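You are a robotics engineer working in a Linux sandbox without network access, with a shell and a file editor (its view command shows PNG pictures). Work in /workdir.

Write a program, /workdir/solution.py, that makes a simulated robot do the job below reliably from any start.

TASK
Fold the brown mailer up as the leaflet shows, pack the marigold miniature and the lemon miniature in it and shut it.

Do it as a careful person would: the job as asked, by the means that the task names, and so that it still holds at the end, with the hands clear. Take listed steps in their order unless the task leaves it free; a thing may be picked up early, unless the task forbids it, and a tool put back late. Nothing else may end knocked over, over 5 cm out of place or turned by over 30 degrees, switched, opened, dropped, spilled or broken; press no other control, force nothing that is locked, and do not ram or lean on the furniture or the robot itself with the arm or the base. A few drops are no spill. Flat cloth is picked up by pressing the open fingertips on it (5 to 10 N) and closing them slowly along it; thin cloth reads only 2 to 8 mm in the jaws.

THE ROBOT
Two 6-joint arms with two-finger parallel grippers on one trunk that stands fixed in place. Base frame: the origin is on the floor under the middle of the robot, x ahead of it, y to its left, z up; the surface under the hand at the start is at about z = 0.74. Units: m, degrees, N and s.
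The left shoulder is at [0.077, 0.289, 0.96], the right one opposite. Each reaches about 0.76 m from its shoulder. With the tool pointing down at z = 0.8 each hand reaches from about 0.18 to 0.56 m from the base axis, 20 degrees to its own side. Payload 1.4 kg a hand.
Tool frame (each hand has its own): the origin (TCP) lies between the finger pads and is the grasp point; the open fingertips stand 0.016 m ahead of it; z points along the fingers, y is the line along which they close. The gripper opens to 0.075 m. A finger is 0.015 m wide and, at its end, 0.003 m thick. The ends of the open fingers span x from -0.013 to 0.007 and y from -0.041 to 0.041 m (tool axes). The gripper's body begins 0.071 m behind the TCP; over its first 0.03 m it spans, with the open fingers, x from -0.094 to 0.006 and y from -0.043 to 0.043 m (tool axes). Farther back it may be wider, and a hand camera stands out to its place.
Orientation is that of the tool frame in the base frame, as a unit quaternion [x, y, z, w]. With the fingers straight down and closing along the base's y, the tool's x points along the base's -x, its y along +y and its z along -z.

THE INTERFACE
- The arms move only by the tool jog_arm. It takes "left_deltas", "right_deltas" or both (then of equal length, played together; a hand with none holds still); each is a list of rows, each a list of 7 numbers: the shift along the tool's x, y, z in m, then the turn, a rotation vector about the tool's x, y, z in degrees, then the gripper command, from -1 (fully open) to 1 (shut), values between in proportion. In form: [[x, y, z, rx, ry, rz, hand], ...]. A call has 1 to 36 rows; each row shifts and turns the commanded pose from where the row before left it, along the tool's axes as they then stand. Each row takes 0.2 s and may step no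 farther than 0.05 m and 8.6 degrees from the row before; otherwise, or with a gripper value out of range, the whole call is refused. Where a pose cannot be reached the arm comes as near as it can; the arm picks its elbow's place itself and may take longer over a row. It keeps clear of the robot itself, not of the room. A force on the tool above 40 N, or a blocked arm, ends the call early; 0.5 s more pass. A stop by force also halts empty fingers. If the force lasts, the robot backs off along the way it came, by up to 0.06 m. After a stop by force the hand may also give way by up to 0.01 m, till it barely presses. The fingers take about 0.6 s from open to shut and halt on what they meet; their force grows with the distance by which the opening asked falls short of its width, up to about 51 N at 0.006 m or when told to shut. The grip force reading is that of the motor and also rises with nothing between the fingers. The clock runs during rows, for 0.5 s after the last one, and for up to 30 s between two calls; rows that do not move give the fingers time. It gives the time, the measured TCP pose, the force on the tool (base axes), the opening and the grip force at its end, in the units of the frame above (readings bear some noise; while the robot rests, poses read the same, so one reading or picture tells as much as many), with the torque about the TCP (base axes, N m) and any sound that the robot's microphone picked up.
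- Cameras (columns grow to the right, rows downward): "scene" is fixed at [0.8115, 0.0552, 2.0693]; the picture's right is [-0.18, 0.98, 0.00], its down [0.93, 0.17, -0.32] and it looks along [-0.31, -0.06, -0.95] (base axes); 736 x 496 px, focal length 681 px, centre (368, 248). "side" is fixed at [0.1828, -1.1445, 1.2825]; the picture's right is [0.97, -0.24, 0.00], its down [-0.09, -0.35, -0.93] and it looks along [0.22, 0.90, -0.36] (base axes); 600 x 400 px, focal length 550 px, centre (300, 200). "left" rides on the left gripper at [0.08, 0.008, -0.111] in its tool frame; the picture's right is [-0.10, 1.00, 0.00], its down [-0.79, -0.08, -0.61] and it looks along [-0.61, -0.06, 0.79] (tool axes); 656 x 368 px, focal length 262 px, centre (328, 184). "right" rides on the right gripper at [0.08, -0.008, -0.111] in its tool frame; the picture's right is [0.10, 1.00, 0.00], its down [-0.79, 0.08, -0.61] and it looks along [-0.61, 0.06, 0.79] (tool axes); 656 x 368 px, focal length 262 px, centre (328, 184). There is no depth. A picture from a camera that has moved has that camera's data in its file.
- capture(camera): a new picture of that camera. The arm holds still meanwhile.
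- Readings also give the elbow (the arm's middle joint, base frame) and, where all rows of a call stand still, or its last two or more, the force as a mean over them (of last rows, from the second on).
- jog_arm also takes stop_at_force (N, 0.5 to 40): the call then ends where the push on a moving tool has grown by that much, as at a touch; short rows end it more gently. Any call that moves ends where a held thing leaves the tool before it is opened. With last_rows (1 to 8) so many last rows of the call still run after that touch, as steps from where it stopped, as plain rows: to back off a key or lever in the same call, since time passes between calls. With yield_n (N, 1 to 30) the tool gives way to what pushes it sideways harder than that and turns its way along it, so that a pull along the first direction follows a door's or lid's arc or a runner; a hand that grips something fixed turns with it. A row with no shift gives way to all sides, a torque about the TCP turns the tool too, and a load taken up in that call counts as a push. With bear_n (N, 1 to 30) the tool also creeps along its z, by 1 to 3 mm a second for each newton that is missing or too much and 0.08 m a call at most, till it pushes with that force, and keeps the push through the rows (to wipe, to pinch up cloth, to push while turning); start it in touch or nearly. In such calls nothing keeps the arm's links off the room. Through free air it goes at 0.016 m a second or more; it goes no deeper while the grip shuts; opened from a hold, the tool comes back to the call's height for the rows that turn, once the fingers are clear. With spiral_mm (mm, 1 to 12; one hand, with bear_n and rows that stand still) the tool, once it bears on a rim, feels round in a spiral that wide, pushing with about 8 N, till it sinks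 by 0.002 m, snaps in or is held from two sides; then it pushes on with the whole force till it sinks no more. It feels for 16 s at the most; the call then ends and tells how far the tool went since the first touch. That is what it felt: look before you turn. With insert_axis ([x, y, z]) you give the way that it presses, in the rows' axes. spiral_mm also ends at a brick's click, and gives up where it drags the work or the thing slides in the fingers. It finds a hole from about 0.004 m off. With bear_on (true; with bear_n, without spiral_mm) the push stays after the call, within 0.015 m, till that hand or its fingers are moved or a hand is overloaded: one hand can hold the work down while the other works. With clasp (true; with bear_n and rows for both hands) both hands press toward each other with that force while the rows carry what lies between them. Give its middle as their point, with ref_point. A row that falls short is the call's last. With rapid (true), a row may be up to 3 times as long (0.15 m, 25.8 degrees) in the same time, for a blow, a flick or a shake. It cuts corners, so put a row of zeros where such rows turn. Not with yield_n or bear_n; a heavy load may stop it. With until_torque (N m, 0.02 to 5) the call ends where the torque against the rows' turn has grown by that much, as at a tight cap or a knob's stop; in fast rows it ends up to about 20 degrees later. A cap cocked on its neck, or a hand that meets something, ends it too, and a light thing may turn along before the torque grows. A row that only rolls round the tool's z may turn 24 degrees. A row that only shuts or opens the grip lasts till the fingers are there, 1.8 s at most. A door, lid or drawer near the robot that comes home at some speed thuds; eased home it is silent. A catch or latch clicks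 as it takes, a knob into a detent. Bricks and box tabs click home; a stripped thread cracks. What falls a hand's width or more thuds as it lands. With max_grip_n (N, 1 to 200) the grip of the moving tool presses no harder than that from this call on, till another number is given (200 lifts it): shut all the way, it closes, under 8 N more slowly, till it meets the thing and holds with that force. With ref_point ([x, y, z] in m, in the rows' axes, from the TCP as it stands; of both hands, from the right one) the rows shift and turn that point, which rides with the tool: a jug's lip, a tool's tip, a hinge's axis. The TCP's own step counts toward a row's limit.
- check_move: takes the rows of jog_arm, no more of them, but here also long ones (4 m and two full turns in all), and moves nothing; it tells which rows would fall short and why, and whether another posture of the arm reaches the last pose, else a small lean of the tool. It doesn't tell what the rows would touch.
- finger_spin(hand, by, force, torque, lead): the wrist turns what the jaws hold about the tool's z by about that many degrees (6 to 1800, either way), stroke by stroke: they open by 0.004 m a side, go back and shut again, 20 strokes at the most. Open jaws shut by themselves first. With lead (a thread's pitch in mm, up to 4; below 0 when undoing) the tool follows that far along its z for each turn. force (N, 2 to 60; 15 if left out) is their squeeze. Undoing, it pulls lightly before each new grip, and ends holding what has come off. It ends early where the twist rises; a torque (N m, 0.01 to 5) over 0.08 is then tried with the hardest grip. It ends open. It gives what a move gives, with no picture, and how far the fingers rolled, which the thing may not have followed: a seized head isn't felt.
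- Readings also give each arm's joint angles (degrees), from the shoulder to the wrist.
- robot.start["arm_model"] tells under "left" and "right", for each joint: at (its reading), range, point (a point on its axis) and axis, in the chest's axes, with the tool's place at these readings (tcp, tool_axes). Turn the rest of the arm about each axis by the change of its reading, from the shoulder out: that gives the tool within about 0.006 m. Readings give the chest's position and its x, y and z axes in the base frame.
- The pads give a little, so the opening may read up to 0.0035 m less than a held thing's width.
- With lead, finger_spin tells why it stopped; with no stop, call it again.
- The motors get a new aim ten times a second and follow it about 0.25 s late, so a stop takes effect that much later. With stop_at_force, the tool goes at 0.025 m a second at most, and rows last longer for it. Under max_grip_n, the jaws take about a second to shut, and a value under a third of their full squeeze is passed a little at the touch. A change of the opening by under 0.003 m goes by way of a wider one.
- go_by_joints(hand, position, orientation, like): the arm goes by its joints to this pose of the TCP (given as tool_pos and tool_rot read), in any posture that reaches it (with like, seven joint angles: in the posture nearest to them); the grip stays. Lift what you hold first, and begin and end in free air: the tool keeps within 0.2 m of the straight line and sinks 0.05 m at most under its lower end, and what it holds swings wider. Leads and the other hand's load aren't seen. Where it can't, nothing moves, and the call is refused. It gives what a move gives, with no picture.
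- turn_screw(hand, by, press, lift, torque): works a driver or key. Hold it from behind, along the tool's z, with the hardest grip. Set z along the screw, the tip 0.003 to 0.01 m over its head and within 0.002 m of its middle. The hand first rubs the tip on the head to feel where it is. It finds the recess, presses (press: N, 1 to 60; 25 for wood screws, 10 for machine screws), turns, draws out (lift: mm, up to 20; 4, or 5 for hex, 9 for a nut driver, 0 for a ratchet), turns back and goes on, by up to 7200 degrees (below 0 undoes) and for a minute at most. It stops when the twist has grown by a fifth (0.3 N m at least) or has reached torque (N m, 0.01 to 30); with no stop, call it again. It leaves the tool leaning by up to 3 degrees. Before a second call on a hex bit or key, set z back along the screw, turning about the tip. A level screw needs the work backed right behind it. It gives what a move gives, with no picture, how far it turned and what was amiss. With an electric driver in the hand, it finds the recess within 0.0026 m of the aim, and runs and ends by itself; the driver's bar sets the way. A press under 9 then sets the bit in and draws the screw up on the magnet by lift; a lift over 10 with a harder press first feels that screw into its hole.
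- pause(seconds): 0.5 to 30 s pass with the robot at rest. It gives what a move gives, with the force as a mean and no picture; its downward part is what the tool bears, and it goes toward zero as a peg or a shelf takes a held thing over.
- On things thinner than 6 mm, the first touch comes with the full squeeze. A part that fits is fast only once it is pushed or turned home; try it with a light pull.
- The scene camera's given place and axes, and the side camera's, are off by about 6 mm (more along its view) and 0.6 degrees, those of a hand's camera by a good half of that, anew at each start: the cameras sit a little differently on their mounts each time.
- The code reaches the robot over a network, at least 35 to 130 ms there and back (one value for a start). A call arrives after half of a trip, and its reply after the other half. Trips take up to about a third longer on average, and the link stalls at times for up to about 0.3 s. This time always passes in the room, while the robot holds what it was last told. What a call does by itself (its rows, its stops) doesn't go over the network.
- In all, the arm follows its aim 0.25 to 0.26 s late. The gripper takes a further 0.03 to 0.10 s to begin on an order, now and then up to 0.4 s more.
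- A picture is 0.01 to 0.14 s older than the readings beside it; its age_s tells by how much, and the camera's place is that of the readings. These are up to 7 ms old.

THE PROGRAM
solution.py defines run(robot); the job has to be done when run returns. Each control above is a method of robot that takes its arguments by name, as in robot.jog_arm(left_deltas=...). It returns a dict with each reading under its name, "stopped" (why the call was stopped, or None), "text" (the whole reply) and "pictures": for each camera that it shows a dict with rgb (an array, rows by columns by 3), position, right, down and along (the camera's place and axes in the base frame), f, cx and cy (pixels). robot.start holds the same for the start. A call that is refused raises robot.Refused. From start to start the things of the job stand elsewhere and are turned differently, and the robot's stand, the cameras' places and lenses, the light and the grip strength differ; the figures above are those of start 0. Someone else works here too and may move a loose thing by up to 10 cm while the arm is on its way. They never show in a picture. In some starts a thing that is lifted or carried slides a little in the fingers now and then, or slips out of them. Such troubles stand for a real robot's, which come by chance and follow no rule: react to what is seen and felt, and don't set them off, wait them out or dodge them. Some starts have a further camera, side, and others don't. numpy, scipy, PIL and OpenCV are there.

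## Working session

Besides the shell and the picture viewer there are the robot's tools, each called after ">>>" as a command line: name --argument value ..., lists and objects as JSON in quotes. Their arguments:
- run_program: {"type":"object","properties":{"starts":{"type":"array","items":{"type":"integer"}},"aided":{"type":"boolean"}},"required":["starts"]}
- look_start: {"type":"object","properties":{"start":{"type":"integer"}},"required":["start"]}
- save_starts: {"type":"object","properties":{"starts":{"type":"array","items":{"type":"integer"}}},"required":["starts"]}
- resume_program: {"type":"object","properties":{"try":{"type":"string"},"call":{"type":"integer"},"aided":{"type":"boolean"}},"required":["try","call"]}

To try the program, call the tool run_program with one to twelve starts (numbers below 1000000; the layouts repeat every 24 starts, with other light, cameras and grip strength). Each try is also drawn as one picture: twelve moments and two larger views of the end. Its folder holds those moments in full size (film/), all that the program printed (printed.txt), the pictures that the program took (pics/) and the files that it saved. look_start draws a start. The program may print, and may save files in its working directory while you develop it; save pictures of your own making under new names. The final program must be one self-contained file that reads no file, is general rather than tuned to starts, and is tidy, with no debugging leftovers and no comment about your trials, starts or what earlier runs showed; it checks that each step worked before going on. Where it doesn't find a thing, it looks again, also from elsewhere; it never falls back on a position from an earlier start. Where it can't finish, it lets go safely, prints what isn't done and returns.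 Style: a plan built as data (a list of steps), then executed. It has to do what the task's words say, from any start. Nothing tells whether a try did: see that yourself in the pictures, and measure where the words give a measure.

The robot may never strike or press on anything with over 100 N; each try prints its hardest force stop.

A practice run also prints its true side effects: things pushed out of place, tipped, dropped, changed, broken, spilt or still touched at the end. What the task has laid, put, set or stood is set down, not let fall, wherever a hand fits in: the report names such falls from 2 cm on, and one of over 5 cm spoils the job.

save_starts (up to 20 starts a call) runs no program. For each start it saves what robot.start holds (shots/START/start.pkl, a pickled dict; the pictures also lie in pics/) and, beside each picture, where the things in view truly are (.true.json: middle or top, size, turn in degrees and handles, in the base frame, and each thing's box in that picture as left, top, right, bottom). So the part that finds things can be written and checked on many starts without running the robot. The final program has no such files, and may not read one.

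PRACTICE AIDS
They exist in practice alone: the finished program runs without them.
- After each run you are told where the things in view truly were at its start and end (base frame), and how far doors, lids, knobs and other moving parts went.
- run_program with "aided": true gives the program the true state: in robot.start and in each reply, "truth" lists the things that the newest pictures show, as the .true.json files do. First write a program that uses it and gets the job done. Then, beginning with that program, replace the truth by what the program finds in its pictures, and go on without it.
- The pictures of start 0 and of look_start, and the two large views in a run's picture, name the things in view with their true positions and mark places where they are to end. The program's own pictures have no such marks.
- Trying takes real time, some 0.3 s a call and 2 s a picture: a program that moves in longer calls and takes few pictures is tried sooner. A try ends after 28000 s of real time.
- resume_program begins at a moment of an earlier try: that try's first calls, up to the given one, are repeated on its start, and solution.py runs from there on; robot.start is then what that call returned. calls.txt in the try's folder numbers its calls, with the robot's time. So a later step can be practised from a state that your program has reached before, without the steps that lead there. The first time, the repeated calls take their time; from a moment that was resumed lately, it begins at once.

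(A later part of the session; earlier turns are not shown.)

>>> run_program --starts '[34,25,30,32,35,36,37,38,41,42,43,44]' --aided true

```text
start 34: the program ran to its end; ended at 974 s after 557 calls; force stops 0; side effects: none; picture: runs/074_start34/film.png
truly, at the start (base frame, m): brown mailer middle [0.545, 0.131, 0.741], turned 33.0 degrees; marigold miniature middle [0.525, 0.399, 0.748], turned 131.0 degrees; brown mailer inside top [0.543, 0.134, 0.742], turned 33.0 degrees; lemon miniature middle [0.53, -0.328, 0.748], turned 91.0 degrees; brown mailer tuck flap middle [0.418, 0.33, 0.741], turned to -0.0 degrees (shut 90.0, open 0.0); brown mailer lid middle [0.459, 0.265, 0.741], turned to -0.0 degrees (shut 90.0, open 0.0); brown mailer right lid wing middle [0.545, 0.322, 0.741], turned to 0.0 degrees (shut 90.0, open 0.0); brown mailer left lid wing middle [0.372, 0.212, 0.741], turned to 0.0 degrees (shut 90.0, open 0.0)
truly, at the end (base frame, m): brown mailer right wall top middle [0.393, -0.081, 0.795], turned to 87.4 degrees (shut 90.0, open 0.0); brown mailer left wall top middle [0.401, 0.097, 0.795], turned to 86.9 degrees (shut 90.0, open 0.0); brown mailer right front ear middle [0.361, -0.079, 0.768], turned to 89.4 degrees (shut 90.0, open 0.0); brown mailer right outer wall middle [0.393, -0.083, 0.768], turned to 89.4 degrees (shut 90.0, open 0.0); brown mailer left front ear middle [0.37, 0.098, 0.768], turned to 89.4 degrees (shut 90.0, open 0.0); brown mailer right inner wall middle [0.393, -0.078, 0.769], turned to 91.8 degrees (shut 90.0, open 0.0); brown mailer right lid wing middle [0.399, -0.075, 0.773], turned to 88.9 degrees (shut 90.0, open 0.0); brown mailer left outer wall middle [0.401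, 0.099, 0.768], turned to 89.5 degrees (shut 90.0, open 0.0); brown mailer left inner wall middle [0.401, 0.094, 0.769], turned to 93.2 degrees (shut 90.0, open 0.0); brown mailer left lid wing middle [0.407, 0.091, 0.773], turned to 87.9 degrees (shut 90.0, open 0.0); brown mailer lid middle [0.404, 0.008, 0.793], turned to 98.2 degrees (shut 90.0, open 0.0); brown mailer front wall middle [0.342, 0.011, 0.768], turned to 86.4 degrees (shut 90.0, open 0.0)
truly, parts that move: brown mailer tuck flap turns from 90 (shut) to 0 (open) degrees: -0 at the start, -0.9 to 100 on the way, 80.4 at the end; brown mailer lid turns from 90 (shut) to 0 (open) degrees: -0 at the start, -11.9 to 98.4 on the way, 98.2 at the end; brown mailer right lid wing turns from 90 (shut) to 0 (open) degrees: 0 at the start, 0 to 170.3 on the way, 88.9 at the end; brown mailer left lid wing turns from 90 (shut) to 0 (open) degrees: 0 at the start, -0.2 to 167.2 on the way, 87.9 at the end; brown mailer left back ear turns from 90 (shut) to 0 (open) degrees: 0 at the start, -11.7 to 150.7 on the way, 89.4 at the end; brown mailer back wall turns from 90 (shut) to 0 (open) degrees: -0 at the start, -0.1 to 143.5 on the way, 84 at the end; brown mailer right back ear turns from 90 (shut) to 0 (open) degrees: 0 at the start, -3.1 to 154.4 on the way, 89.4 at the end; brown mailer left outer wall turns from 90 (shut) to 0 (open) degrees: -0 at the start, -0.1 to 90.5 on the way, 89.5 at the end

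start 25: the program ran to its end; ended at 1260 s after 754 calls; force stops 0; side effects: none; picture: runs/074_start25/film.png
truly, at the start (base frame, m): brown mailer middle [0.503, -0.051, 0.741], turned -53.0 degrees; marigold miniature middle [0.434, 0.288, 0.748], turned 136.0 degrees; brown mailer inside top [0.506, -0.048, 0.742], turned -53.0 degrees; lemon miniature middle [0.513, -0.344, 0.748], turned -2.0 degrees; brown mailer left inner wall middle [0.398, 0.09, 0.741], turned to 0.0 degrees (shut 90.0, open 0.0); brown mailer left front ear middle [0.373, -0.009, 0.741], turned to -0.0 degrees (shut 90.0, open 0.0); brown mailer left wall top middle [0.415, 0.067, 0.741], turned to 0.0 degrees (shut 90.0, open 0.0); brown mailer left outer wall middle [0.433, 0.044, 0.741], turned to -0.0 degrees (shut 90.0, open 0.0); brown mailer left back ear middle [0.5, 0.086, 0.741], turned to 0.0 degrees (shut 90.0, open 0.0); brown mailer front wall middle [0.439, -0.099, 0.741], turned to 0.0 degrees (shut 90.0, open 0.0); brown mailer left lid wing middle [0.571, 0.128, 0.741], turned to 0.0 degrees (shut 90.0, open 0.0); brown mailer back wall middle [0.568, -0.003, 0.741], turned to -0.0 degrees (shut 90.0, open 0.0)
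truly, at the end (base frame, m): brown mailer right wall top middle [0.406, -0.096, 0.795], turned to 87.6 degrees (shut 90.0, open 0.0); brown mailer right front ear middle [0.374, -0.097, 0.768], turned to 89.4 degrees (shut 90.0, open 0.0); brown mailer right outer wall middle [0.406, -0.098, 0.768], turned to 89.5 degrees (shut 90.0, open 0.0); brown mailer left wall top middle [0.4, 0.081, 0.795], turned to 89.5 degrees (shut 90.0, open 0.0); brown mailer right inner wall middle [0.406, -0.093, 0.769], turned to 91.6 degrees (shut 90.0, open 0.0); brown mailer right lid wing middle [0.411, -0.09, 0.773], turned to 88.9 degrees (shut 90.0, open 0.0); brown mailer left front ear middle [0.368, 0.08, 0.768], turned to 89.4 degrees (shut 90.0, open 0.0); brown mailer left outer wall middle [0.4, 0.084, 0.768], turned to 89.5 degrees (shut 90.0, open 0.0); brown mailer left inner wall middle [0.4, 0.079, 0.769], turned to 90.6 degrees (shut 90.0, open 0.0); brown mailer left lid wing middle [0.405, 0.076, 0.773], turned to 88.8 degrees (shut 90.0, open 0.0); brown mailer front wall middle [0.348, -0.009, 0.768], turned to 85.8 degrees (shut 90.0, open 0.0); brown mailer tuck flap middle [0.354, -0.009, 0.767], turned to 81.9 degrees (shut 90.0, open 0.0); brown mailer lid middle [0.409, -0.007, 0.793], turned to 96.9 degrees (shut 90.0, open 0.0)
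truly, parts that move: brown mailer left inner wall turns from 90 (shut) to 0 (open) degrees: 0 at the start, 0 to 96.4 on the way, 90.6 at the end; brown mailer left front ear turns from 90 (shut) to 0 (open) degrees: -0 at the start, -19.3 to 147.8 on the way, 89.4 at the end; brown mailer left wall top turns from 90 (shut) to 0 (open) degrees: 0 at the start, -0.8 to 102.3 on the way, 89.5 at the end; brown mailer left outer wall turns from 90 (shut) to 0 (open) degrees: -0 at the start, -0.5 to 90.5 on the way, 89.5 at the end; brown mailer left back ear turns from 90 (shut) to 0 (open) degrees: 0 at the start, -8.1 to 157.8 on the way, 89.4 at the end; brown mailer front wall turns from 90 (shut) to 0 (open) degrees: 0 at the start, -1.3 to 149.5 on the way, 85.8 at the end; brown mailer left lid wing turns from 90 (shut) to 0 (open) degrees: 0 at the start, 0 to 166.2 on the way, 88.8 at the end; brown mailer back wall turns from 90 (shut) to 0 (open) degrees: -0 at the start, -0.2 to 144.2 on the way, 85.4 at the end

start 30: the program ran to its end; ended at 1032 s after 632 calls; force stops 0; side effects: none; picture: runs/074_start30/film.png
truly, at the start (base frame, m): brown mailer middle [0.421, 0.023, 0.741], turned -48.0 degrees; marigold miniature middle [0.371, 0.352, 0.748], turned 119.0 degrees; brown mailer inside top [0.424, 0.026, 0.742], turned -48.0 degrees; lemon miniature middle [0.361, -0.411, 0.748], turned -116.0 degrees; brown mailer left inner wall middle [0.304, 0.155, 0.741], turned to 0.0 degrees (shut 90.0, open 0.0); brown mailer left wall top middle [0.323, 0.133, 0.741], turned to 0.0 degrees (shut 90.0, open 0.0); brown mailer front wall middle [0.361, -0.03, 0.741], turned to 0.0 degrees (shut 90.0, open 0.0); brown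 mailer left outer wall middle [0.342, 0.111, 0.741], turned to -0.0 degrees (shut 90.0, open 0.0); brown mailer right front ear middle [0.436, -0.113, 0.741], turned to -0.0 degrees (shut 90.0, open 0.0); brown mailer left front ear middle [0.287, 0.054, 0.741], turned to -0.0 degrees (shut 90.0, open 0.0); brown mailer left back ear middle [0.406, 0.159, 0.741], turned to 0.0 degrees (shut 90.0, open 0.0); brown mailer right outer wall middle [0.499, -0.065, 0.741], turned to -0.0 degrees (shut 90.0, open 0.0); brown mailer left lid wing middle [0.474, 0.207, 0.741], turned to 0.0 degrees (shut 90.0, open 0.0); brown mailer right wall top middle [0.518, -0.087, 0.741], turned to 0.0 degrees (shut 90.0, open 0.0); brown mailer back wall middle [0.481, 0.077, 0.741], turned to -0.0 degrees (shut 90.0, open 0.0); brown mailer right inner wall middle [0.537, -0.109, 0.741], turned to 0.0 degrees (shut 90.0, open 0.0)
truly, at the end (base frame, m): brown mailer left wall top middle [0.401, 0.106, 0.795], turned to 88.1 degrees (shut 90.0, open 0.0); brown mailer left front ear middle [0.369, 0.104, 0.768], turned to 89.4 degrees (shut 90.0, open 0.0); brown mailer left outer wall middle [0.401, 0.108, 0.768], turned to 89.5 degrees (shut 90.0, open 0.0); brown mailer left inner wall middle [0.401, 0.103, 0.769], turned to 92.1 degrees (shut 90.0, open 0.0); brown mailer left lid wing middle [0.407, 0.1, 0.773], turned to 87.9 degrees (shut 90.0, open 0.0); brown mailer right wall top middle [0.409, -0.072, 0.795], turned to 87.9 degrees (shut 90.0, open 0.0); brown mailer right front ear middle [0.377, -0.073, 0.768], turned to 89.4 degrees (shut 90.0, open 0.0); brown mailer right outer wall middle [0.409, -0.074, 0.768], turned to 89.4 degrees (shut 90.0, open 0.0); brown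 mailer right inner wall middle [0.409, -0.069, 0.769], turned to 91.3 degrees (shut 90.0, open 0.0); brown mailer right lid wing middle [0.414, -0.066, 0.773], turned to 88.9 degrees (shut 90.0, open 0.0); brown mailer lid middle [0.411, 0.017, 0.793], turned to 98.0 degrees (shut 90.0, open 0.0); brown mailer front wall middle [0.35, 0.014, 0.768], turned to 86.8 degrees (shut 90.0, open 0.0); brown mailer tuck flap middle [0.356, 0.015, 0.767], turned to 80.7 degrees (shut 90.0, open 0.0)
truly, parts that move: brown mailer left inner wall turns from 90 (shut) to 0 (open) degrees: 0 at the start, -0.3 to 106.3 on the way, 92.1 at the end; brown mailer left wall top turns from 90 (shut) to 0 (open) degrees: 0 at the start, -0.6 to 102 on the way, 88.1 at the end; brown mailer front wall turns from 90 (shut) to 0 (open) degrees: 0 at the start, -0.5 to 149.1 on the way, 86.8 at the end; brown mailer left outer wall turns from 90 (shut) to 0 (open) degrees: -0 at the start, -0.7 to 90.5 on the way, 89.5 at the end; brown mailer right front ear turns from 90 (shut) to 0 (open) degrees: -0 at the start, -18.3 to 147.8 on the way, 89.4 at the end; brown mailer left front ear turns from 90 (shut) to 0 (open) degrees: -0 at the start, -18.3 to 151.4 on the way, 89.4 at the end; brown mailer left back ear turns from 90 (shut) to 0 (open) degrees: 0 at the start, -3.3 to 151 on the way, 89.4 at the end; brown mailer right outer wall turns from 90 (shut) to 0 (open) degrees: -0 at the start, -0.7 to 90.5 on the way, 89.4 at the end

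start 32: the program ran to its end; ended at 965 s after 560 calls; force stops 0; side effects: none; picture: runs/074_start32/film.png
truly, at the start (base frame, m): brown mailer middle [0.361, 0.083, 0.741], turned -81.0 degrees; marigold miniature middle [0.314, 0.395, 0.748], turned 54.0 degrees; brown mailer inside top [0.365, 0.084, 0.742], turned -81.0 degrees; lemon miniature middle [0.48, -0.251, 0.748], turned -134.0 degrees; brown mailer left inner wall middle [0.333, 0.257, 0.741], turned to 0.0 degrees (shut 90.0, open 0.0); brown mailer left wall top middle [0.338, 0.228, 0.741], turned to 0.0 degrees (shut 90.0, open 0.0); brown mailer left outer wall middle [0.342, 0.2, 0.741], turned to -0.0 degrees (shut 90.0, open 0.0); brown mailer left front ear middle [0.266, 0.181, 0.741], turned to -0.0 degrees (shut 90.0, open 0.0); brown mailer left back ear middle [0.421, 0.206, 0.741], turned to 0.0 degrees (shut 90.0, open 0.0); brown mailer front wall middle [0.282, 0.07, 0.741], turned to 0.0 degrees (shut 90.0, open 0.0); brown mailer left lid wing middle [0.504, 0.21, 0.741], turned to 0.0 degrees (shut 90.0, open 0.0); brown mailer back wall middle [0.441, 0.096, 0.741], turned to -0.0 degrees (shut 90.0, open 0.0); brown mailer lid middle [0.519, 0.109, 0.741], turned to -0.0 degrees (shut 90.0, open 0.0); brown mailer right front ear middle [0.302, -0.04, 0.741], turned to -0.0 degrees (shut 90.0, open 0.0); brown mailer right outer wall middle [0.38, -0.033, 0.741], turned to -0.0 degrees (shut 90.0, open 0.0); brown mailer right back ear middle [0.457, -0.014, 0.741], turned to 0.0 degrees (shut 90.0, open 0.0)
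truly, at the end (base frame, m): brown mailer middle [0.403, 0.006, 0.741], turned -94.0 degrees; brown mailer right wall top middle [0.397, -0.082, 0.795], turned to 88.2 degrees (shut 90.0, open 0.0); brown mailer left wall top middle [0.41, 0.095, 0.795], turned to 88.5 degrees (shut 90.0, open 0.0); brown mailer left front ear middle [0.378, 0.097, 0.768], turned to 89.4 degrees (shut 90.0, open 0.0); brown mailer right front ear middle [0.365, -0.08, 0.768], turned to 89.4 degrees (shut 90.0, open 0.0); brown mailer right outer wall middle [0.397, -0.085, 0.768], turned to 89.5 degrees (shut 90.0, open 0.0); brown mailer left outer wall middle [0.41, 0.097, 0.768], turned to 89.5 degrees (shut 90.0, open 0.0); brown mailer right inner wall middle [0.397, -0.079, 0.769], turned to 91.1 degrees (shut 90.0, open 0.0); brown mailer right lid wing middle [0.403, -0.077, 0.773], turned to 88.9 degrees (shut 90.0, open 0.0); brown mailer left inner wall middle [0.409, 0.092, 0.769], turned to 91.7 degrees (shut 90.0, open 0.0); brown mailer left lid wing middle [0.415, 0.089, 0.773], turned to 87.9 degrees (shut 90.0, open 0.0); brown mailer front wall middle [0.349, 0.01, 0.768], turned to 87.1 degrees (shut 90.0, open 0.0); brown mailer tuck flap middle [0.355, 0.01, 0.767], turned to 80.7 degrees (shut 90.0, open 0.0)
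truly, parts that move: brown mailer left inner wall turns from 90 (shut) to 0 (open) degrees: 0 at the start, 0 to 106.3 on the way, 91.7 at the end; brown mailer left wall top turns from 90 (shut) to 0 (open) degrees: 0 at the start, -0.7 to 101.9 on the way, 88.5 at the end; brown mailer left outer wall turns from 90 (shut) to 0 (open) degrees: -0 at the start, -0.7 to 90.5 on the way, 89.5 at the end; brown mailer left front ear turns from 90 (shut) to 0 (open) degrees: -0 at the start, -19 to 152.1 on the way, 89.4 at the end; brown mailer left back ear turns from 90 (shut) to 0 (open) degrees: 0 at the start, -2.9 to 151.7 on the way, 89.4 at the end; brown mailer front wall turns from 90 (shut) to 0 (open) degrees: 0 at the start, -0.3 to 149.4 on the way, 87.1 at the end; brown mailer left lid wing turns from 90 (shut) to 0 (open) degrees: 0 at the start, 0 to 166.7 on the way, 87.9 at the end; brown mailer back wall turns from 90 (shut) to 0 (open) degrees: -0 at the start, -0.1 to 142.4 on the way, 84.2 at the end

start 35: the program ran to its end; ended at 1098 s after 667 calls; force stops 0; side effects: none; picture: runs/074_start35/film.png
truly, at the start (base frame, m): brown mailer middle [0.461, 0.082, 0.741], turned -88.0 degrees; marigold miniature middle [0.535, 0.353, 0.748], turned -55.0 degrees; brown mailer inside top [0.465, 0.082, 0.742], turned -88.0 degrees; lemon miniature middle [0.468, -0.236, 0.748], turned 50.0 degrees; brown mailer right front ear middle [0.387, -0.032, 0.741], turned to -0.0 degrees (shut 90.0, open 0.0); brown mailer front wall middle [0.381, 0.079, 0.741], turned to 0.0 degrees (shut 90.0, open 0.0); brown mailer right outer wall middle [0.466, -0.036, 0.741], turned to -0.0 degrees (shut 90.0, open 0.0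); brown mailer right wall top middle [0.467, -0.065, 0.741], turned to 0.0 degrees (shut 90.0, open 0.0); brown mailer right inner wall middle [0.468, -0.094, 0.741], turned to 0.0 degrees (shut 90.0, open 0.0); brown mailer left front ear middle [0.378, 0.191, 0.741], turned to -0.0 degrees (shut 90.0, open 0.0); brown mailer right back ear middle [0.544, -0.027, 0.741], turned to 0.0 degrees (shut 90.0, open 0.0); brown mailer back wall middle [0.542, 0.085, 0.741], turned to -0.0 degrees (shut 90.0, open 0.0); brown mailer left outer wall middle [0.457, 0.2, 0.741], turned to -0.0 degrees (shut 90.0, open 0.0); brown mailer left inner wall middle [0.455, 0.258, 0.741], turned to 0.0 degrees (shut 90.0, open 0.0); brown mailer left wall top middle [0.456, 0.229, 0.741], turned to 0.0 degrees (shut 90.0, open 0.0); brown mailer right lid wing middle [0.626, -0.014, 0.741], turned to 0.0 degrees (shut 90.0, open 0.0)
truly, at the end (base frame, m): brown mailer middle [0.423, 0.009, 0.741], turned -76.0 degrees; marigold miniature middle [0.413, 0.042, 0.75], turned -73.0 degrees; brown mailer inside top [0.427, 0.01, 0.742], turned -76.0 degrees; lemon miniature middle [0.434, -0.022, 0.75], turned 104.0 degrees; brown mailer left lid wing middle [0.408, 0.091, 0.819], turned to 87.4 degrees (shut 90.0, open 0.0); brown mailer left wall top middle [0.401, 0.095, 0.795], turned to 87.8 degrees (shut 90.0, open 0.0); brown mailer left outer wall middle [0.401, 0.097, 0.768], turned to 89.5 degrees (shut 90.0, open 0.0); brown mailer left inner wall middle [0.402, 0.093, 0.769], turned to 92.2 degrees (shut 90.0, open 0.0); brown mailer right lid wing middle [0.45, -0.07, 0.819], turned to 87.5 degrees (shut 90.0, open 0.0); brown mailer right wall top middle [0.445, -0.077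, 0.795], turned to 86.8 degrees (shut 90.0, open 0.0); brown mailer right outer wall middle [0.446, -0.079, 0.768], turned to 89.5 degrees (shut 90.0, open 0.0); brown mailer right inner wall middle [0.444, -0.074, 0.769], turned to 92.4 degrees (shut 90.0, open 0.0); brown mailer tuck flap middle [0.385, 0.0, 0.865], turned to 55.3 degrees (shut 90.0, open 0.0); brown mailer lid middle [0.444, 0.014, 0.832], turned to 50.2 degrees (shut 90.0, open 0.0); brown mailer front wall middle [0.371, -0.004, 0.768], turned to 90.0 degrees (shut 90.0, open 0.0)
truly, parts that move: brown mailer right front ear turns from 90 (shut) to 0 (open) degrees: -0 at the start, -23.5 to 147.6 on the way, 89.5 at the end; brown mailer front wall turns from 90 (shut) to 0 (open) degrees: 0 at the start, -0.5 to 151 on the way, 90 at the end; brown mailer right outer wall turns from 90 (shut) to 0 (open) degrees: -0 at the start, -1.2 to 90.6 on the way, 89.5 at the end; brown mailer right wall top turns from 90 (shut) to 0 (open) degrees: 0 at the start, 0 to 93 on the way, 86.8 at the end; brown mailer right inner wall turns from 90 (shut) to 0 (open) degrees: 0 at the start, -0.1 to 107.9 on the way, 92.4 at the end; brown mailer left front ear turns from 90 (shut) to 0 (open) degrees: -0 at the start, -23.5 to 145.5 on the way, 89.5 at the end; brown mailer right back ear turns from 90 (shut) to 0 (open) degrees: 0 at the start, -3.3 to 155.2 on the way, 89.4 at the end; brown mailer back wall turns from 90 (shut) to 0 (open) degrees: -0 at the start, -0.1 to 143.6 on the way, 84.8 at the end

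start 36: the program ran to its end; ended at 938 s after 551 calls; force stops 0; side effects: none; picture: runs/074_start36/film.png
truly, at the start (base frame, m): brown mailer middle [0.456, -0.025, 0.741], turned -99.0 degrees; marigold miniature middle [0.505, 0.298, 0.748], turned 61.0 degrees; brown mailer inside top [0.46, -0.026, 0.742], turned -99.0 degrees; lemon miniature middle [0.582, -0.346, 0.748], turned -21.0 degrees; brown mailer left front ear middle [0.396, 0.098, 0.741], turned to -0.0 degrees (shut 90.0, open 0.0); brown mailer front wall middle [0.377, -0.012, 0.741], turned to 0.0 degrees (shut 90.0, open 0.0); brown mailer left outer wall middle [0.475, 0.091, 0.741], turned to -0.0 degrees (shut 90.0, open 0.0); brown mailer left wall top middle [0.48, 0.12, 0.741], turned to 0.0 degrees (shut 90.0, open 0.0); brown mailer left inner wall middle [0.484, 0.149, 0.741], turned to 0.0 degrees (shut 90.0, open 0.0); brown mailer left back ear middle [0.552, 0.073, 0.741], turned to 0.0 degrees (shut 90.0, open 0.0); brown mailer right front ear middle [0.36, -0.123, 0.741], turned to -0.0 degrees (shut 90.0, open 0.0); brown mailer back wall middle [0.535, -0.038, 0.741], turned to -0.0 degrees (shut 90.0, open 0.0); brown mailer right outer wall middle [0.437, -0.141, 0.741], turned to -0.0 degrees (shut 90.0, open 0.0); brown mailer right wall top middle [0.432, -0.17, 0.741], turned to 0.0 degrees (shut 90.0, open 0.0); brown mailer left lid wing middle [0.632, 0.05, 0.741], turned to 0.0 degrees (shut 90.0, open 0.0); brown mailer right back ear middle [0.516, -0.148, 0.741], turned to 0.0 degrees (shut 90.0, open 0.0)
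truly, at the end (base frame, m): brown mailer middle [0.395, -0.014, 0.741], turned -92.0 degrees; brown mailer right wall top middle [0.393, -0.103, 0.795], turned to 87.0 degrees (shut 90.0, open 0.0); brown mailer left wall top middle [0.398, 0.075, 0.795], turned to 87.2 degrees (shut 90.0, open 0.0); brown mailer right front ear middle [0.361, -0.102, 0.768], turned to 89.4 degrees (shut 90.0, open 0.0); brown mailer right outer wall middle [0.393, -0.105, 0.768], turned to 89.4 degrees (shut 90.0, open 0.0); brown mailer left front ear middle [0.365, 0.075, 0.768], turned to 89.4 degrees (shut 90.0, open 0.0); brown mailer right inner wall middle [0.393, -0.1, 0.769], turned to 92.2 degrees (shut 90.0, open 0.0); brown mailer right lid wing middle [0.399, -0.097, 0.773], turned to 88.9 degrees (shut 90.0, open 0.0); brown mailer left outer wall middle [0.398, 0.077, 0.768], turned to 89.5 degrees (shut 90.0, open 0.0); brown mailer left inner wall middle [0.398, 0.072, 0.769], turned to 93.0 degrees (shut 90.0, open 0.0); brown mailer left lid wing middle [0.404, 0.069, 0.773], turned to 87.9 degrees (shut 90.0, open 0.0); brown mailer lid middle [0.402, -0.014, 0.793], turned to 98.3 degrees (shut 90.0, open 0.0); brown mailer front wall middle [0.34, -0.013, 0.768], turned to 85.0 degrees (shut 90.0, open 0.0); brown mailer tuck flap middle [0.347, -0.013, 0.767], turned to 80.4 degrees (shut 90.0, open 0.0)
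truly, parts that move: brown mailer left front ear turns from 90 (shut) to 0 (open) degrees: -0 at the start, -15.3 to 146.9 on the way, 89.4 at the end; brown mailer front wall turns from 90 (shut) to 0 (open) degrees: 0 at the start, -0.2 to 148.3 on the way, 85 at the end; brown mailer left outer wall turns from 90 (shut) to 0 (open) degrees: -0 at the start, -1.3 to 90.5 on the way, 89.5 at the end; brown mailer left wall top turns from 90 (shut) to 0 (open) degrees: 0 at the start, -0.8 to 98.1 on the way, 87.2 at the end; brown mailer left inner wall turns from 90 (shut) to 0 (open) degrees: 0 at the start, 0 to 106.2 on the way, 93 at the end; brown mailer left back ear turns from 90 (shut) to 0 (open) degrees: 0 at the start, -3.2 to 152.8 on the way, 89.4 at the end; brown mailer right front ear turns from 90 (shut) to 0 (open) degrees: -0 at the start, -15.3 to 146 on the way, 89.4 at the end; brown mailer back wall turns from 90 (shut) to 0 (open) degrees: -0 at the start, -0.1 to 143.7 on the way, 84 at the end

start 37: the program ran to its end; ended at 1019 s after 638 calls; force stops 0; side effects: none; picture: runs/074_start37/film.png
truly, at the start (base frame, m): brown mailer middle [0.488, 0.06, 0.741], turned -31.0 degrees; marigold miniature middle [0.413, 0.301, 0.748], turned -41.0 degrees; brown mailer inside top [0.49, 0.063, 0.742], turned -31.0 degrees; lemon miniature middle [0.463, -0.211, 0.748], turned 159.0 degrees; brown mailer left inner wall middle [0.338, 0.151, 0.741], turned to 0.0 degrees (shut 90.0, open 0.0); brown mailer left wall top middle [0.362, 0.136, 0.741], turned to 0.0 degrees (shut 90.0, open 0.0); brown mailer left outer wall middle [0.387, 0.121, 0.741], turned to -0.0 degrees (shut 90.0, open 0.0);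 brown mailer left front ear middle [0.352, 0.05, 0.741], turned to -0.0 degrees (shut 90.0, open 0.0); brown mailer left back ear middle [0.434, 0.185, 0.741], turned to 0.0 degrees (shut 90.0, open 0.0); brown mailer left lid wing middle [0.484, 0.251, 0.741], turned to 0.0 degrees (shut 90.0, open 0.0); brown mailer front wall middle [0.447, -0.009, 0.741], turned to 0.0 degrees (shut 90.0, open 0.0); brown mailer back wall middle [0.53, 0.129, 0.741], turned to -0.0 degrees (shut 90.0, open 0.0); brown mailer lid middle [0.571, 0.196, 0.741], turned to -0.0 degrees (shut 90.0, open 0.0); brown mailer right front ear middle [0.543, -0.066, 0.741], turned to -0.0 degrees (shut 90.0, open 0.0); brown mailer right outer wall middle [0.589, -0.001, 0.741], turned to -0.0 degrees (shut 90.0, open 0.0); brown mailer tuck flap middle [0.611, 0.262, 0.741], turned to -0.0 degrees (shut 90.0, open 0.0)
truly, at the end (base frame, m): brown mailer middle [0.375, -0.02, 0.741], turned -27.0 degrees; marigold miniature middle [0.342, 0.009, 0.75], turned -20.0 degrees; brown mailer inside top [0.377, -0.016, 0.742], turned -27.0 degrees; lemon miniature middle [0.407, -0.022, 0.75], turned 154.0 degrees; brown mailer tuck flap middle [0.364, -0.041, 0.876], turned to 66.6 degrees (shut 90.0, open 0.0); brown mailer left lid wing middle [0.306, 0.029, 0.827], turned to 87.7 degrees (shut 90.0, open 0.0); brown mailer front wall middle [0.351, -0.068, 0.768], turned to 88.0 degrees (shut 90.0, open 0.0); brown mailer left back ear middle [0.311, 0.05, 0.769], turned to 89.5 degrees (shut 90.0, open 0.0); brown mailer left wall top middle [0.296, 0.02, 0.795], turned to 86.0 degrees (shut 90.0, open 0.0); brown mailer right lid wing middle [0.456, -0.047, 0.827], turned to 86.1 degrees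 (shut 90.0, open 0.0); brown mailer lid middle [0.388, 0.007, 0.838], turned to 41.5 degrees (shut 90.0, open 0.0); brown mailer right wall top middle [0.454, -0.06, 0.795], turned to 86.9 degrees (shut 90.0, open 0.0); brown mailer left outer wall middle [0.294, 0.021, 0.768], turned to 89.5 degrees (shut 90.0, open 0.0); brown mailer left inner wall middle [0.298, 0.019, 0.769], turned to 93.3 degrees (shut 90.0, open 0.0); brown mailer back wall middle [0.401, 0.031, 0.768], turned to 83.5 degrees (shut 90.0, open 0.0); brown mailer right inner wall middle [0.452, -0.058, 0.769], turned to 92.3 degrees (shut 90.0, open 0.0)
truly, parts that move: brown mailer left inner wall turns from 90 (shut) to 0 (open) degrees: 0 at the start, -0.1 to 107.5 on the way, 93.3 at the end; brown mailer left wall top turns from 90 (shut) to 0 (open) degrees: 0 at the start, -0.6 to 102.2 on the way, 86 at the end; brown mailer left outer wall turns from 90 (shut) to 0 (open) degrees: -0 at the start, -0.6 to 90.5 on the way, 89.5 at the end; brown mailer left front ear turns from 90 (shut) to 0 (open) degrees: -0 at the start, -23.8 to 148.9 on the way, 89.4 at the end; brown mailer left back ear turns from 90 (shut) to 0 (open) degrees: 0 at the start, -3.1 to 153.9 on the way, 89.5 at the end; brown mailer left lid wing turns from 90 (shut) to 0 (open) degrees: 0 at the start, -0.4 to 166.2 on the way, 87.7 at the end; brown mailer front wall turns from 90 (shut) to 0 (open) degrees: 0 at the start, 0 to 151.1 on the way, 88 at the end; brown mailer back wall turns from 90 (shut) to 0 (open) degrees: -0 at the start, -0.1 to 142.7 on the way, 83.5 at the end

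start 38: the program ran to its end; ended at 885 s after 510 calls; force stops 4, the hardest at 43 N; side effects: none; picture: runs/074_start38/film.png
truly, at the start (base frame, m): brown mailer middle [0.453, 0.104, 0.741], turned -116.0 degrees; marigold miniature middle [0.501, 0.44, 0.748], turned 69.0 degrees; brown mailer inside top [0.457, 0.102, 0.742], turned -116.0 degrees; lemon miniature middle [0.416, -0.217, 0.748], turned 54.0 degrees; brown mailer right front ear middle [0.333, 0.038, 0.741], turned to -0.0 degrees (shut 90.0, open 0.0); brown mailer right inner wall middle [0.376, -0.054, 0.741], turned to 0.0 degrees (shut 90.0, open 0.0); brown mailer right wall top middle [0.388, -0.028, 0.741], turned to 0.0 degrees (shut 90.0, open 0.0); brown mailer right outer wall middle [0.401, -0.002, 0.741], turned to -0.0 degrees (shut 90.0, open 0.0); brown mailer front wall middle [0.381, 0.139, 0.741], turned to 0.0 degrees (shut 90.0, open 0.0); brown mailer right back ear middle [0.475, -0.031, 0.741], turned to 0.0 degrees (shut 90.0, open 0.0); brown mailer back wall middle [0.526, 0.068, 0.741], turned to -0.0 degrees (shut 90.0, open 0.0); brown mailer right lid wing middle [0.553, -0.059, 0.741], turned to 0.0 degrees (shut 90.0, open 0.0); brown mailer left front ear middle [0.431, 0.239, 0.741], turned to -0.0 degrees (shut 90.0, open 0.0); brown mailer lid middle [0.597, 0.034, 0.741], turned to -0.0 degrees (shut 90.0, open 0.0); brown mailer left outer wall middle [0.505, 0.21, 0.741], turned to -0.0 degrees (shut 90.0, open 0.0); brown mailer left back ear middle [0.573, 0.17, 0.741], turned to 0.0 degrees (shut 90.0, open 0.0)
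truly, at the end (base frame, m): brown mailer middle [0.408, 0.008, 0.741], turned -91.0 degrees; marigold miniature middle [0.501, 0.44, 0.748], turned 69.0 degrees; brown mailer inside top [0.412, 0.008, 0.742], turned -91.0 degrees; lemon miniature middle [0.525, -0.348, 0.748], turned 91.0 degrees; brown mailer right inner wall middle [0.406, -0.122, 0.801], turned to 22.6 degrees (shut 90.0, open 0.0); brown mailer right wall top middle [0.406, -0.129, 0.773], turned to 50.1 degrees (shut 90.0, open 0.0); brown mailer right lid wing middle [0.465, -0.096, 0.849], turned to 1.0 degrees (shut 90.0, open 0.0); brown mailer right outer wall middle [0.406, -0.106, 0.756], turned to 33.1 degrees (shut 90.0, open 0.0); brown mailer right front ear middle [0.375, -0.083, 0.768], turned to 82.2 degrees (shut 90.0, open 0.0); brown mailer left lid wing middle [0.468, 0.109, 0.849], turned to 1.1 degrees (shut 90.0, open 0.0); brown mailer left wall top middle [0.41, 0.097, 0.795], turned to 87.3 degrees (shut 90.0, open 0.0); brown mailer left front ear middle [0.378, 0.097, 0.768], turned to 89.4 degrees (shut 90.0, open 0.0); brown mailer right back ear middle [0.439, -0.082, 0.768], turned to 88.7 degrees (shut 90.0, open 0.0); brown mailer left outer wall middle [0.41, 0.099, 0.768], turned to 89.5 degrees (shut 90.0, open 0.0); brown mailer left inner wall middle [0.41, 0.094, 0.769], turned to 91.9 degrees (shut 90.0, open 0.0); brown mailer left back ear middle [0.442, 0.096, 0.768], turned to 89.4 degrees (shut 90.0, open 0.0)
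truly, parts that move: brown mailer right front ear turns from 90 (shut) to 0 (open) degrees: -0 at the start, -18.4 to 145 on the way, 82.2 at the end; brown mailer right inner wall turns from 90 (shut) to 0 (open) degrees: 0 at the start, -1.1 to 45 on the way, 22.6 at the end; brown mailer right wall top turns from 90 (shut) to 0 (open) degrees: 0 at the start, -0.1 to 89.9 on the way, 50.1 at the end; brown mailer right outer wall turns from 90 (shut) to 0 (open) degrees: -0 at the start, -0.7 to 64.4 on the way, 33.1 at the end; brown mailer front wall turns from 90 (shut) to 0 (open) degrees: 0 at the start, 0 to 149.2 on the way, 86.5 at the end; brown mailer right back ear turns from 90 (shut) to 0 (open) degrees: 0 at the start, -12.3 to 153.4 on the way, 88.7 at the end; brown mailer back wall turns from 90 (shut) to 0 (open) degrees: -0 at the start, -0.1 to 143.8 on the way, 85 at the end; brown mailer right lid wing turns from 90 (shut) to 0 (open) degrees: 0 at the start, 0 to 2.1 on the way, 1 at the end

start 41: the program ran to its end; ended at 1018 s after 606 calls; force stops 0; side effects: none; picture: runs/074_start41/film.png
truly, at the start (base frame, m): brown mailer middle [0.464, -0.076, 0.741], turned -86.0 degrees; marigold miniature middle [0.479, 0.258, 0.748], turned 84.0 degrees; brown mailer inside top [0.468, -0.076, 0.742], turned -86.0 degrees; lemon miniature middle [0.525, -0.389, 0.748], turned -166.0 degrees; brown mailer left front ear middle [0.378, 0.03, 0.741], turned to -0.0 degrees (shut 90.0, open 0.0); brown mailer left inner wall middle [0.453, 0.099, 0.741], turned to 0.0 degrees (shut 90.0, open 0.0); brown mailer left wall top middle [0.455, 0.071, 0.741], turned to 0.0 degrees (shut 90.0, open 0.0); brown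 mailer left outer wall middle [0.456, 0.041, 0.741], turned to -0.0 degrees (shut 90.0, open 0.0); brown mailer front wall middle [0.384, -0.081, 0.741], turned to 0.0 degrees (shut 90.0, open 0.0); brown mailer left back ear middle [0.536, 0.04, 0.741], turned to 0.0 degrees (shut 90.0, open 0.0); brown mailer back wall middle [0.544, -0.072, 0.741], turned to -0.0 degrees (shut 90.0, open 0.0); brown mailer right front ear middle [0.392, -0.193, 0.741], turned to -0.0 degrees (shut 90.0, open 0.0); brown mailer left lid wing middle [0.619, 0.036, 0.741], turned to 0.0 degrees (shut 90.0, open 0.0); brown mailer right outer wall middle [0.471, -0.194, 0.741], turned to -0.0 degrees (shut 90.0, open 0.0); brown mailer lid middle [0.623, -0.067, 0.741], turned to -0.0 degrees (shut 90.0, open 0.0); brown mailer right wall top middle [0.473, -0.224, 0.741], turned to 0.0 degrees (shut 90.0, open 0.0)
truly, at the end (base frame, m): brown mailer left wall top middle [0.391, 0.094, 0.795], turned to 88.8 degrees (shut 90.0, open 0.0); brown mailer right wall top middle [0.394, -0.084, 0.795], turned to 87.1 degrees (shut 90.0, open 0.0); brown mailer right front ear middle [0.362, -0.084, 0.768], turned to 89.4 degrees (shut 90.0, open 0.0); brown mailer left front ear middle [0.359, 0.093, 0.768], turned to 89.4 degrees (shut 90.0, open 0.0); brown mailer left outer wall middle [0.391, 0.096, 0.768], turned to 89.5 degrees (shut 90.0, open 0.0); brown mailer right outer wall middle [0.394, -0.086, 0.768], turned to 89.4 degrees (shut 90.0, open 0.0); brown mailer left inner wall middle [0.391, 0.091, 0.769], turned to 91.1 degrees (shut 90.0, open 0.0); brown mailer right inner wall middle [0.394, -0.081, 0.769], turned to 92.1 degrees (shut 90.0, open 0.0); brown mailer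 left lid wing middle [0.397, 0.088, 0.773], turned to 88.2 degrees (shut 90.0, open 0.0); brown mailer right lid wing middle [0.4, -0.078, 0.773], turned to 88.9 degrees (shut 90.0, open 0.0); brown mailer front wall middle [0.337, 0.004, 0.768], turned to 85.0 degrees (shut 90.0, open 0.0)
truly, parts that move: brown mailer left front ear turns from 90 (shut) to 0 (open) degrees: -0 at the start, -15.4 to 145.7 on the way, 89.4 at the end; brown mailer left inner wall turns from 90 (shut) to 0 (open) degrees: 0 at the start, -0.1 to 107.8 on the way, 91.1 at the end; brown mailer left wall top turns from 90 (shut) to 0 (open) degrees: 0 at the start, -0.8 to 97.4 on the way, 88.8 at the end; brown mailer left outer wall turns from 90 (shut) to 0 (open) degrees: -0 at the start, -0.4 to 90.5 on the way, 89.5 at the end; brown mailer front wall turns from 90 (shut) to 0 (open) degrees: 0 at the start, -0.1 to 148.3 on the way, 85 at the end; brown mailer left back ear turns from 90 (shut) to 0 (open) degrees: 0 at the start, -12.7 to 150.7 on the way, 89.4 at the end; brown mailer back wall turns from 90 (shut) to 0 (open) degrees: -0 at the start, -0.1 to 144 on the way, 84.1 at the end; brown mailer right front ear turns from 90 (shut) to 0 (open) degrees: -0 at the start, -15.4 to 145.6 on the way, 89.4 at the end

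start 42: the program ran to its end; ended at 1011 s after 627 calls; force stops 0; side effects: none; picture: runs/074_start42/film.png
truly, at the start (base frame, m): brown mailer middle [0.392, 0.077, 0.741], turned -71.0 degrees; marigold miniature middle [0.538, 0.343, 0.748], turned 82.0 degrees; brown mailer inside top [0.396, 0.078, 0.742], turned -71.0 degrees; lemon miniature middle [0.5, -0.182, 0.748], turned -153.0 degrees; brown mailer left inner wall middle [0.334, 0.243, 0.741], turned to 0.0 degrees (shut 90.0, open 0.0); brown mailer left wall top middle [0.344, 0.216, 0.741], turned to 0.0 degrees (shut 90.0, open 0.0); brown mailer left outer wall middle [0.353, 0.188, 0.741], turned to -0.0 degrees (shut 90.0, open 0.0); brown mailer left back ear middle [0.43, 0.208, 0.741], turned to 0.0 degrees (shut 90.0, open 0.0); brown mailer right inner wall middle [0.45, -0.089, 0.741], turned to 0.0 degrees (shut 90.0, open 0.0)
truly, at the end (base frame, m): brown mailer left wall top middle [0.408, 0.087, 0.795], turned to 87.4 degrees (shut 90.0, open 0.0); brown mailer left front ear middle [0.375, 0.084, 0.768], turned to 89.4 degrees (shut 90.0, open 0.0); brown mailer left outer wall middle [0.408, 0.089, 0.768], turned to 89.5 degrees (shut 90.0, open 0.0); brown mailer left inner wall middle [0.408, 0.085, 0.769], turned to 92.8 degrees (shut 90.0, open 0.0); brown mailer left lid wing middle [0.414, 0.082, 0.773], turned to 87.9 degrees (shut 90.0, open 0.0); brown mailer right wall top middle [0.423, -0.09, 0.795], turned to 87.2 degrees (shut 90.0, open 0.0); brown mailer right front ear middle [0.391, -0.093, 0.768], turned to 89.4 degrees (shut 90.0, open 0.0); brown mailer right outer wall middle [0.423, -0.092, 0.768], turned to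 89.4 degrees (shut 90.0, open 0.0); brown mailer right inner wall middle [0.423, -0.087, 0.769], turned to 92.0 degrees (shut 90.0, open 0.0); brown mailer right lid wing middle [0.428, -0.084, 0.773], turned to 88.9 degrees (shut 90.0, open 0.0); brown mailer lid middle [0.422, -0.001, 0.793], turned to 97.5 degrees (shut 90.0, open 0.0); brown mailer front wall middle [0.36, -0.006, 0.768], turned to 84.6 degrees (shut 90.0, open 0.0); brown mailer tuck flap middle [0.367, -0.006, 0.767], turned to 81.2 degrees (shut 90.0, open 0.0)
truly, parts that move: brown mailer left inner wall turns from 90 (shut) to 0 (open) degrees: 0 at the start, 0 to 107.5 on the way, 92.8 at the end; brown mailer left wall top turns from 90 (shut) to 0 (open) degrees: 0 at the start, -0.7 to 94 on the way, 87.4 at the end; brown mailer left outer wall turns from 90 (shut) to 0 (open) degrees: -0 at the start, -0.6 to 90.6 on the way, 89.5 at the end; brown mailer left back ear turns from 90 (shut) to 0 (open) degrees: 0 at the start, -4.4 to 158.5 on the way, 89.4 at the end; brown mailer right inner wall turns from 90 (shut) to 0 (open) degrees: 0 at the start, -0.5 to 97.8 on the way, 92 at the end; brown mailer left front ear turns from 90 (shut) to 0 (open) degrees: -0 at the start, -11.6 to 146.6 on the way, 89.4 at the end; brown mailer left lid wing turns from 90 (shut) to 0 (open) degrees: 0 at the start, -0.5 to 165.5 on the way, 87.9 at the end; brown mailer back wall turns from 90 (shut) to 0 (open) degrees: -0 at the start, -0.2 to 142.7 on the way, 84.8 at the end

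start 43: the program ran to its end; ended at 1127 s after 681 calls; force stops 0; side effects: none; picture: runs/074_start43/film.png
truly, at the start (base frame, m): brown mailer middle [0.451, 0.051, 0.741], turned -64.0 degrees; marigold miniature middle [0.521, 0.352, 0.748], turned -50.0 degrees; brown mailer inside top [0.454, 0.053, 0.742], turned -64.0 degrees; lemon miniature middle [0.446, -0.192, 0.748], turned 53.0 degrees; brown mailer left inner wall middle [0.374, 0.209, 0.741], turned to 0.0 degrees (shut 90.0, open 0.0); brown mailer left wall top middle [0.386, 0.183, 0.741], turned to 0.0 degrees (shut 90.0, open 0.0)
truly, at the end (base frame, m): brown mailer middle [0.36, -0.107, 0.741], turned -58.0 degrees; marigold miniature middle [0.332, -0.078, 0.75], turned -61.0 degrees; lemon miniature middle [0.37, -0.14, 0.75], turned 121.0 degrees; brown mailer right front ear middle [0.38, -0.2, 0.769], turned to 89.4 degrees (shut 90.0, open 0.0); brown mailer right wall top middle [0.408, -0.182, 0.795], turned to 86.6 degrees (shut 90.0, open 0.0); brown mailer right lid wing middle [0.406, -0.177, 0.799], turned to 88.5 degrees (shut 90.0, open 0.0); brown mailer tuck flap middle [0.321, -0.132, 0.816], turned to 88.8 degrees (shut 90.0, open 0.0); brown mailer right outer wall middle [0.409, -0.184, 0.768], turned to 89.4 degrees (shut 90.0, open 0.0); brown mailer front wall middle [0.313, -0.137, 0.768], turned to 84.2 degrees (shut 90.0, open 0.0); brown mailer lid middle [0.37, -0.101, 0.816], turned to 71.6 degrees (shut 90.0, open 0.0); brown mailer back wall middle [0.408, -0.077, 0.768], turned to 83.9 degrees (shut 90.0, open 0.0); brown mailer left lid wing middle [0.318, -0.036, 0.799], turned to 87.8 degrees (shut 90.0, open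 0.0); brown mailer left front ear middle [0.285, -0.05, 0.769], turned to 89.4 degrees (shut 90.0, open 0.0); brown mailer left wall top middle [0.313, -0.032, 0.795], turned to 85.3 degrees (shut 90.0, open 0.0); brown mailer left inner wall middle [0.315, -0.034, 0.769], turned to 94.7 degrees (shut 90.0, open 0.0); brown mailer left outer wall middle [0.312, -0.03, 0.768], turned to 89.5 degrees (shut 90.0, open 0.0)
truly, parts that move: brown mailer left inner wall turns from 90 (shut) to 0 (open) degrees: 0 at the start, -0.1 to 108.1 on the way, 94.7 at the end; brown mailer left wall top turns from 90 (shut) to 0 (open) degrees: 0 at the start, -0.8 to 92.8 on the way, 85.3 at the end; brown mailer left outer wall turns from 90 (shut) to 0 (open) degrees: -0 at the start, -0.3 to 90.4 on the way, 89.5 at the end; brown mailer left back ear turns from 90 (shut) to 0 (open) degrees: 0 at the start, -8 to 153.6 on the way, 89.4 at the end; brown mailer left front ear turns from 90 (shut) to 0 (open) degrees: -0 at the start, -16.1 to 144.6 on the way, 89.4 at the end; brown mailer left lid wing turns from 90 (shut) to 0 (open) degrees: 0 at the start, 0 to 163.1 on the way, 87.8 at the end; brown mailer right front ear turns from 90 (shut) to 0 (open) degrees: -0 at the start, -16.1 to 146.3 on the way, 89.4 at the end; brown mailer right inner wall turns from 90 (shut) to 0 (open) degrees: 0 at the start, 0 to 107.1 on the way, 92.6 at the end

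start 44: the program ran to its end; ended at 677 s after 376 calls; force stops 0; side effects: none; picture: runs/074_start44/film.png
truly, at the start (base frame, m): brown mailer middle [0.452, -0.129, 0.741], turned -117.0 degrees; marigold miniature middle [0.409, 0.238, 0.748], turned 137.0 degrees; brown mailer inside top [0.455, -0.13, 0.742], turned -117.0 degrees; lemon miniature middle [0.486, -0.418, 0.748], turned -75.0 degrees; brown mailer front wall middle [0.38, -0.092, 0.741], turned to 0.0 degrees (shut 90.0, open 0.0); brown mailer left front ear middle [0.433, 0.007, 0.741], turned to -0.0 degrees (shut 90.0, open 0.0); brown mailer right front ear middle [0.33, -0.192, 0.741], turned to -0.0 degrees (shut 90.0, open 0.0); brown mailer left outer wall middle [0.506, -0.024, 0.741], turned to -0.0 degrees (shut 90.0, open 0.0); brown mailer left wall top middle [0.519, 0.002, 0.741], turned to 0.0 degrees (shut 90.0, open 0.0); brown mailer left inner wall middle [0.532, 0.028, 0.741], turned to 0.0 degrees (shut 90.0, open 0.0); brown mailer right inner wall middle [0.371, -0.285, 0.741], turned to 0.0 degrees (shut 90.0, open 0.0); brown mailer right outer wall middle [0.398, -0.234, 0.741], turned to -0.0 degrees (shut 90.0, open 0.0); brown mailer right wall top middle [0.384, -0.26, 0.741], turned to 0.0 degrees (shut 90.0, open 0.0); brown mailer left back ear middle [0.573, -0.065, 0.741], turned to 0.0 degrees (shut 90.0, open 0.0); brown mailer back wall middle [0.523, -0.166, 0.741], turned to -0.0 degrees (shut 90.0, open 0.0); brown mailer right back ear middle [0.471, -0.264, 0.741], turned to 0.0 degrees (shut 90.0, open 0.0)
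truly, at the end (base frame, m): brown mailer middle [0.428, -0.002, 0.741], turned -91.0 degrees; marigold miniature middle [0.455, 0.354, 0.748], turned 90.0 degrees; brown mailer inside top [0.432, -0.002, 0.742], turned -91.0 degrees; lemon miniature middle [0.486, -0.418, 0.748], turned -75.0 degrees; brown mailer right inner wall middle [0.425, -0.179, 0.741], turned to -0.0 degrees (shut 90.0, open 0.0); brown mailer left inner wall middle [0.431, 0.174, 0.741], turned to 0.5 degrees (shut 90.0, open 0.0); brown mailer right wall top middle [0.425, -0.15, 0.741], turned to 0.0 degrees (shut 90.0, open 0.0); brown mailer left wall top middle [0.43, 0.145, 0.741], turned to -0.1 degrees (shut 90.0, open 0.0); brown mailer right front ear middle [0.391, -0.091, 0.77], turned to 86.9 degrees (shut 90.0, open 0.0); brown mailer right outer wall middle [0.426, -0.12, 0.741], turned to 0.1 degrees (shut 90.0, open 0.0); brown mailer left front ear middle [0.394, 0.086, 0.77], turned to 92.3 degrees (shut 90.0, open 0.0); brown mailer left outer wall middle [0.43, 0.116, 0.741], turned to 0.0 degrees (shut 90.0, open 0.0); brown mailer right back ear middle [0.485, -0.091, 0.775], turned to 90.7 degrees (shut 90.0, open 0.0); brown mailer left back ear middle [0.492, 0.101, 0.77], turned to 46.6 degrees (shut 90.0, open 0.0); brown mailer right lid wing middle [0.56, -0.107, 0.813], turned to 1.2 degrees (shut 90.0, open 0.0); brown mailer left lid wing middle [0.564, 0.098, 0.813], turned to 1.2 degrees (shut 90.0, open 0.0)
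truly, parts that move: brown mailer front wall turns from 90 (shut) to 0 (open) degrees: 0 at the start, -0.1 to 149.3 on the way, 79 at the end; brown mailer left front ear turns from 90 (shut) to 0 (open) degrees: -0 at the start, -18.7 to 158.7 on the way, 92.3 at the end; brown mailer right front ear turns from 90 (shut) to 0 (open) degrees: -0 at the start, -18.7 to 150.8 on the way, 86.9 at the end; brown mailer left outer wall turns from 90 (shut) to 0 (open) degrees: -0 at the start, -1 to 0.9 on the way, 0 at the end; brown mailer left wall top turns from 90 (shut) to 0 (open) degrees: 0 at the start, -0.7 to 0 on the way, -0.1 at the end; brown mailer left inner wall turns from 90 (shut) to 0 (open) degrees: 0 at the start, 0 to 0.8 on the way, 0.5 at the end; brown mailer right inner wall turns from 90 (shut) to 0 (open) degrees: 0 at the start, 0 to 0.1 on the way, -0 at the end; brown mailer right outer wall turns from 90 (shut) to 0 (open) degrees: -0 at the start, -0.3 to 0.1 on the way, 0.1 at the end
```

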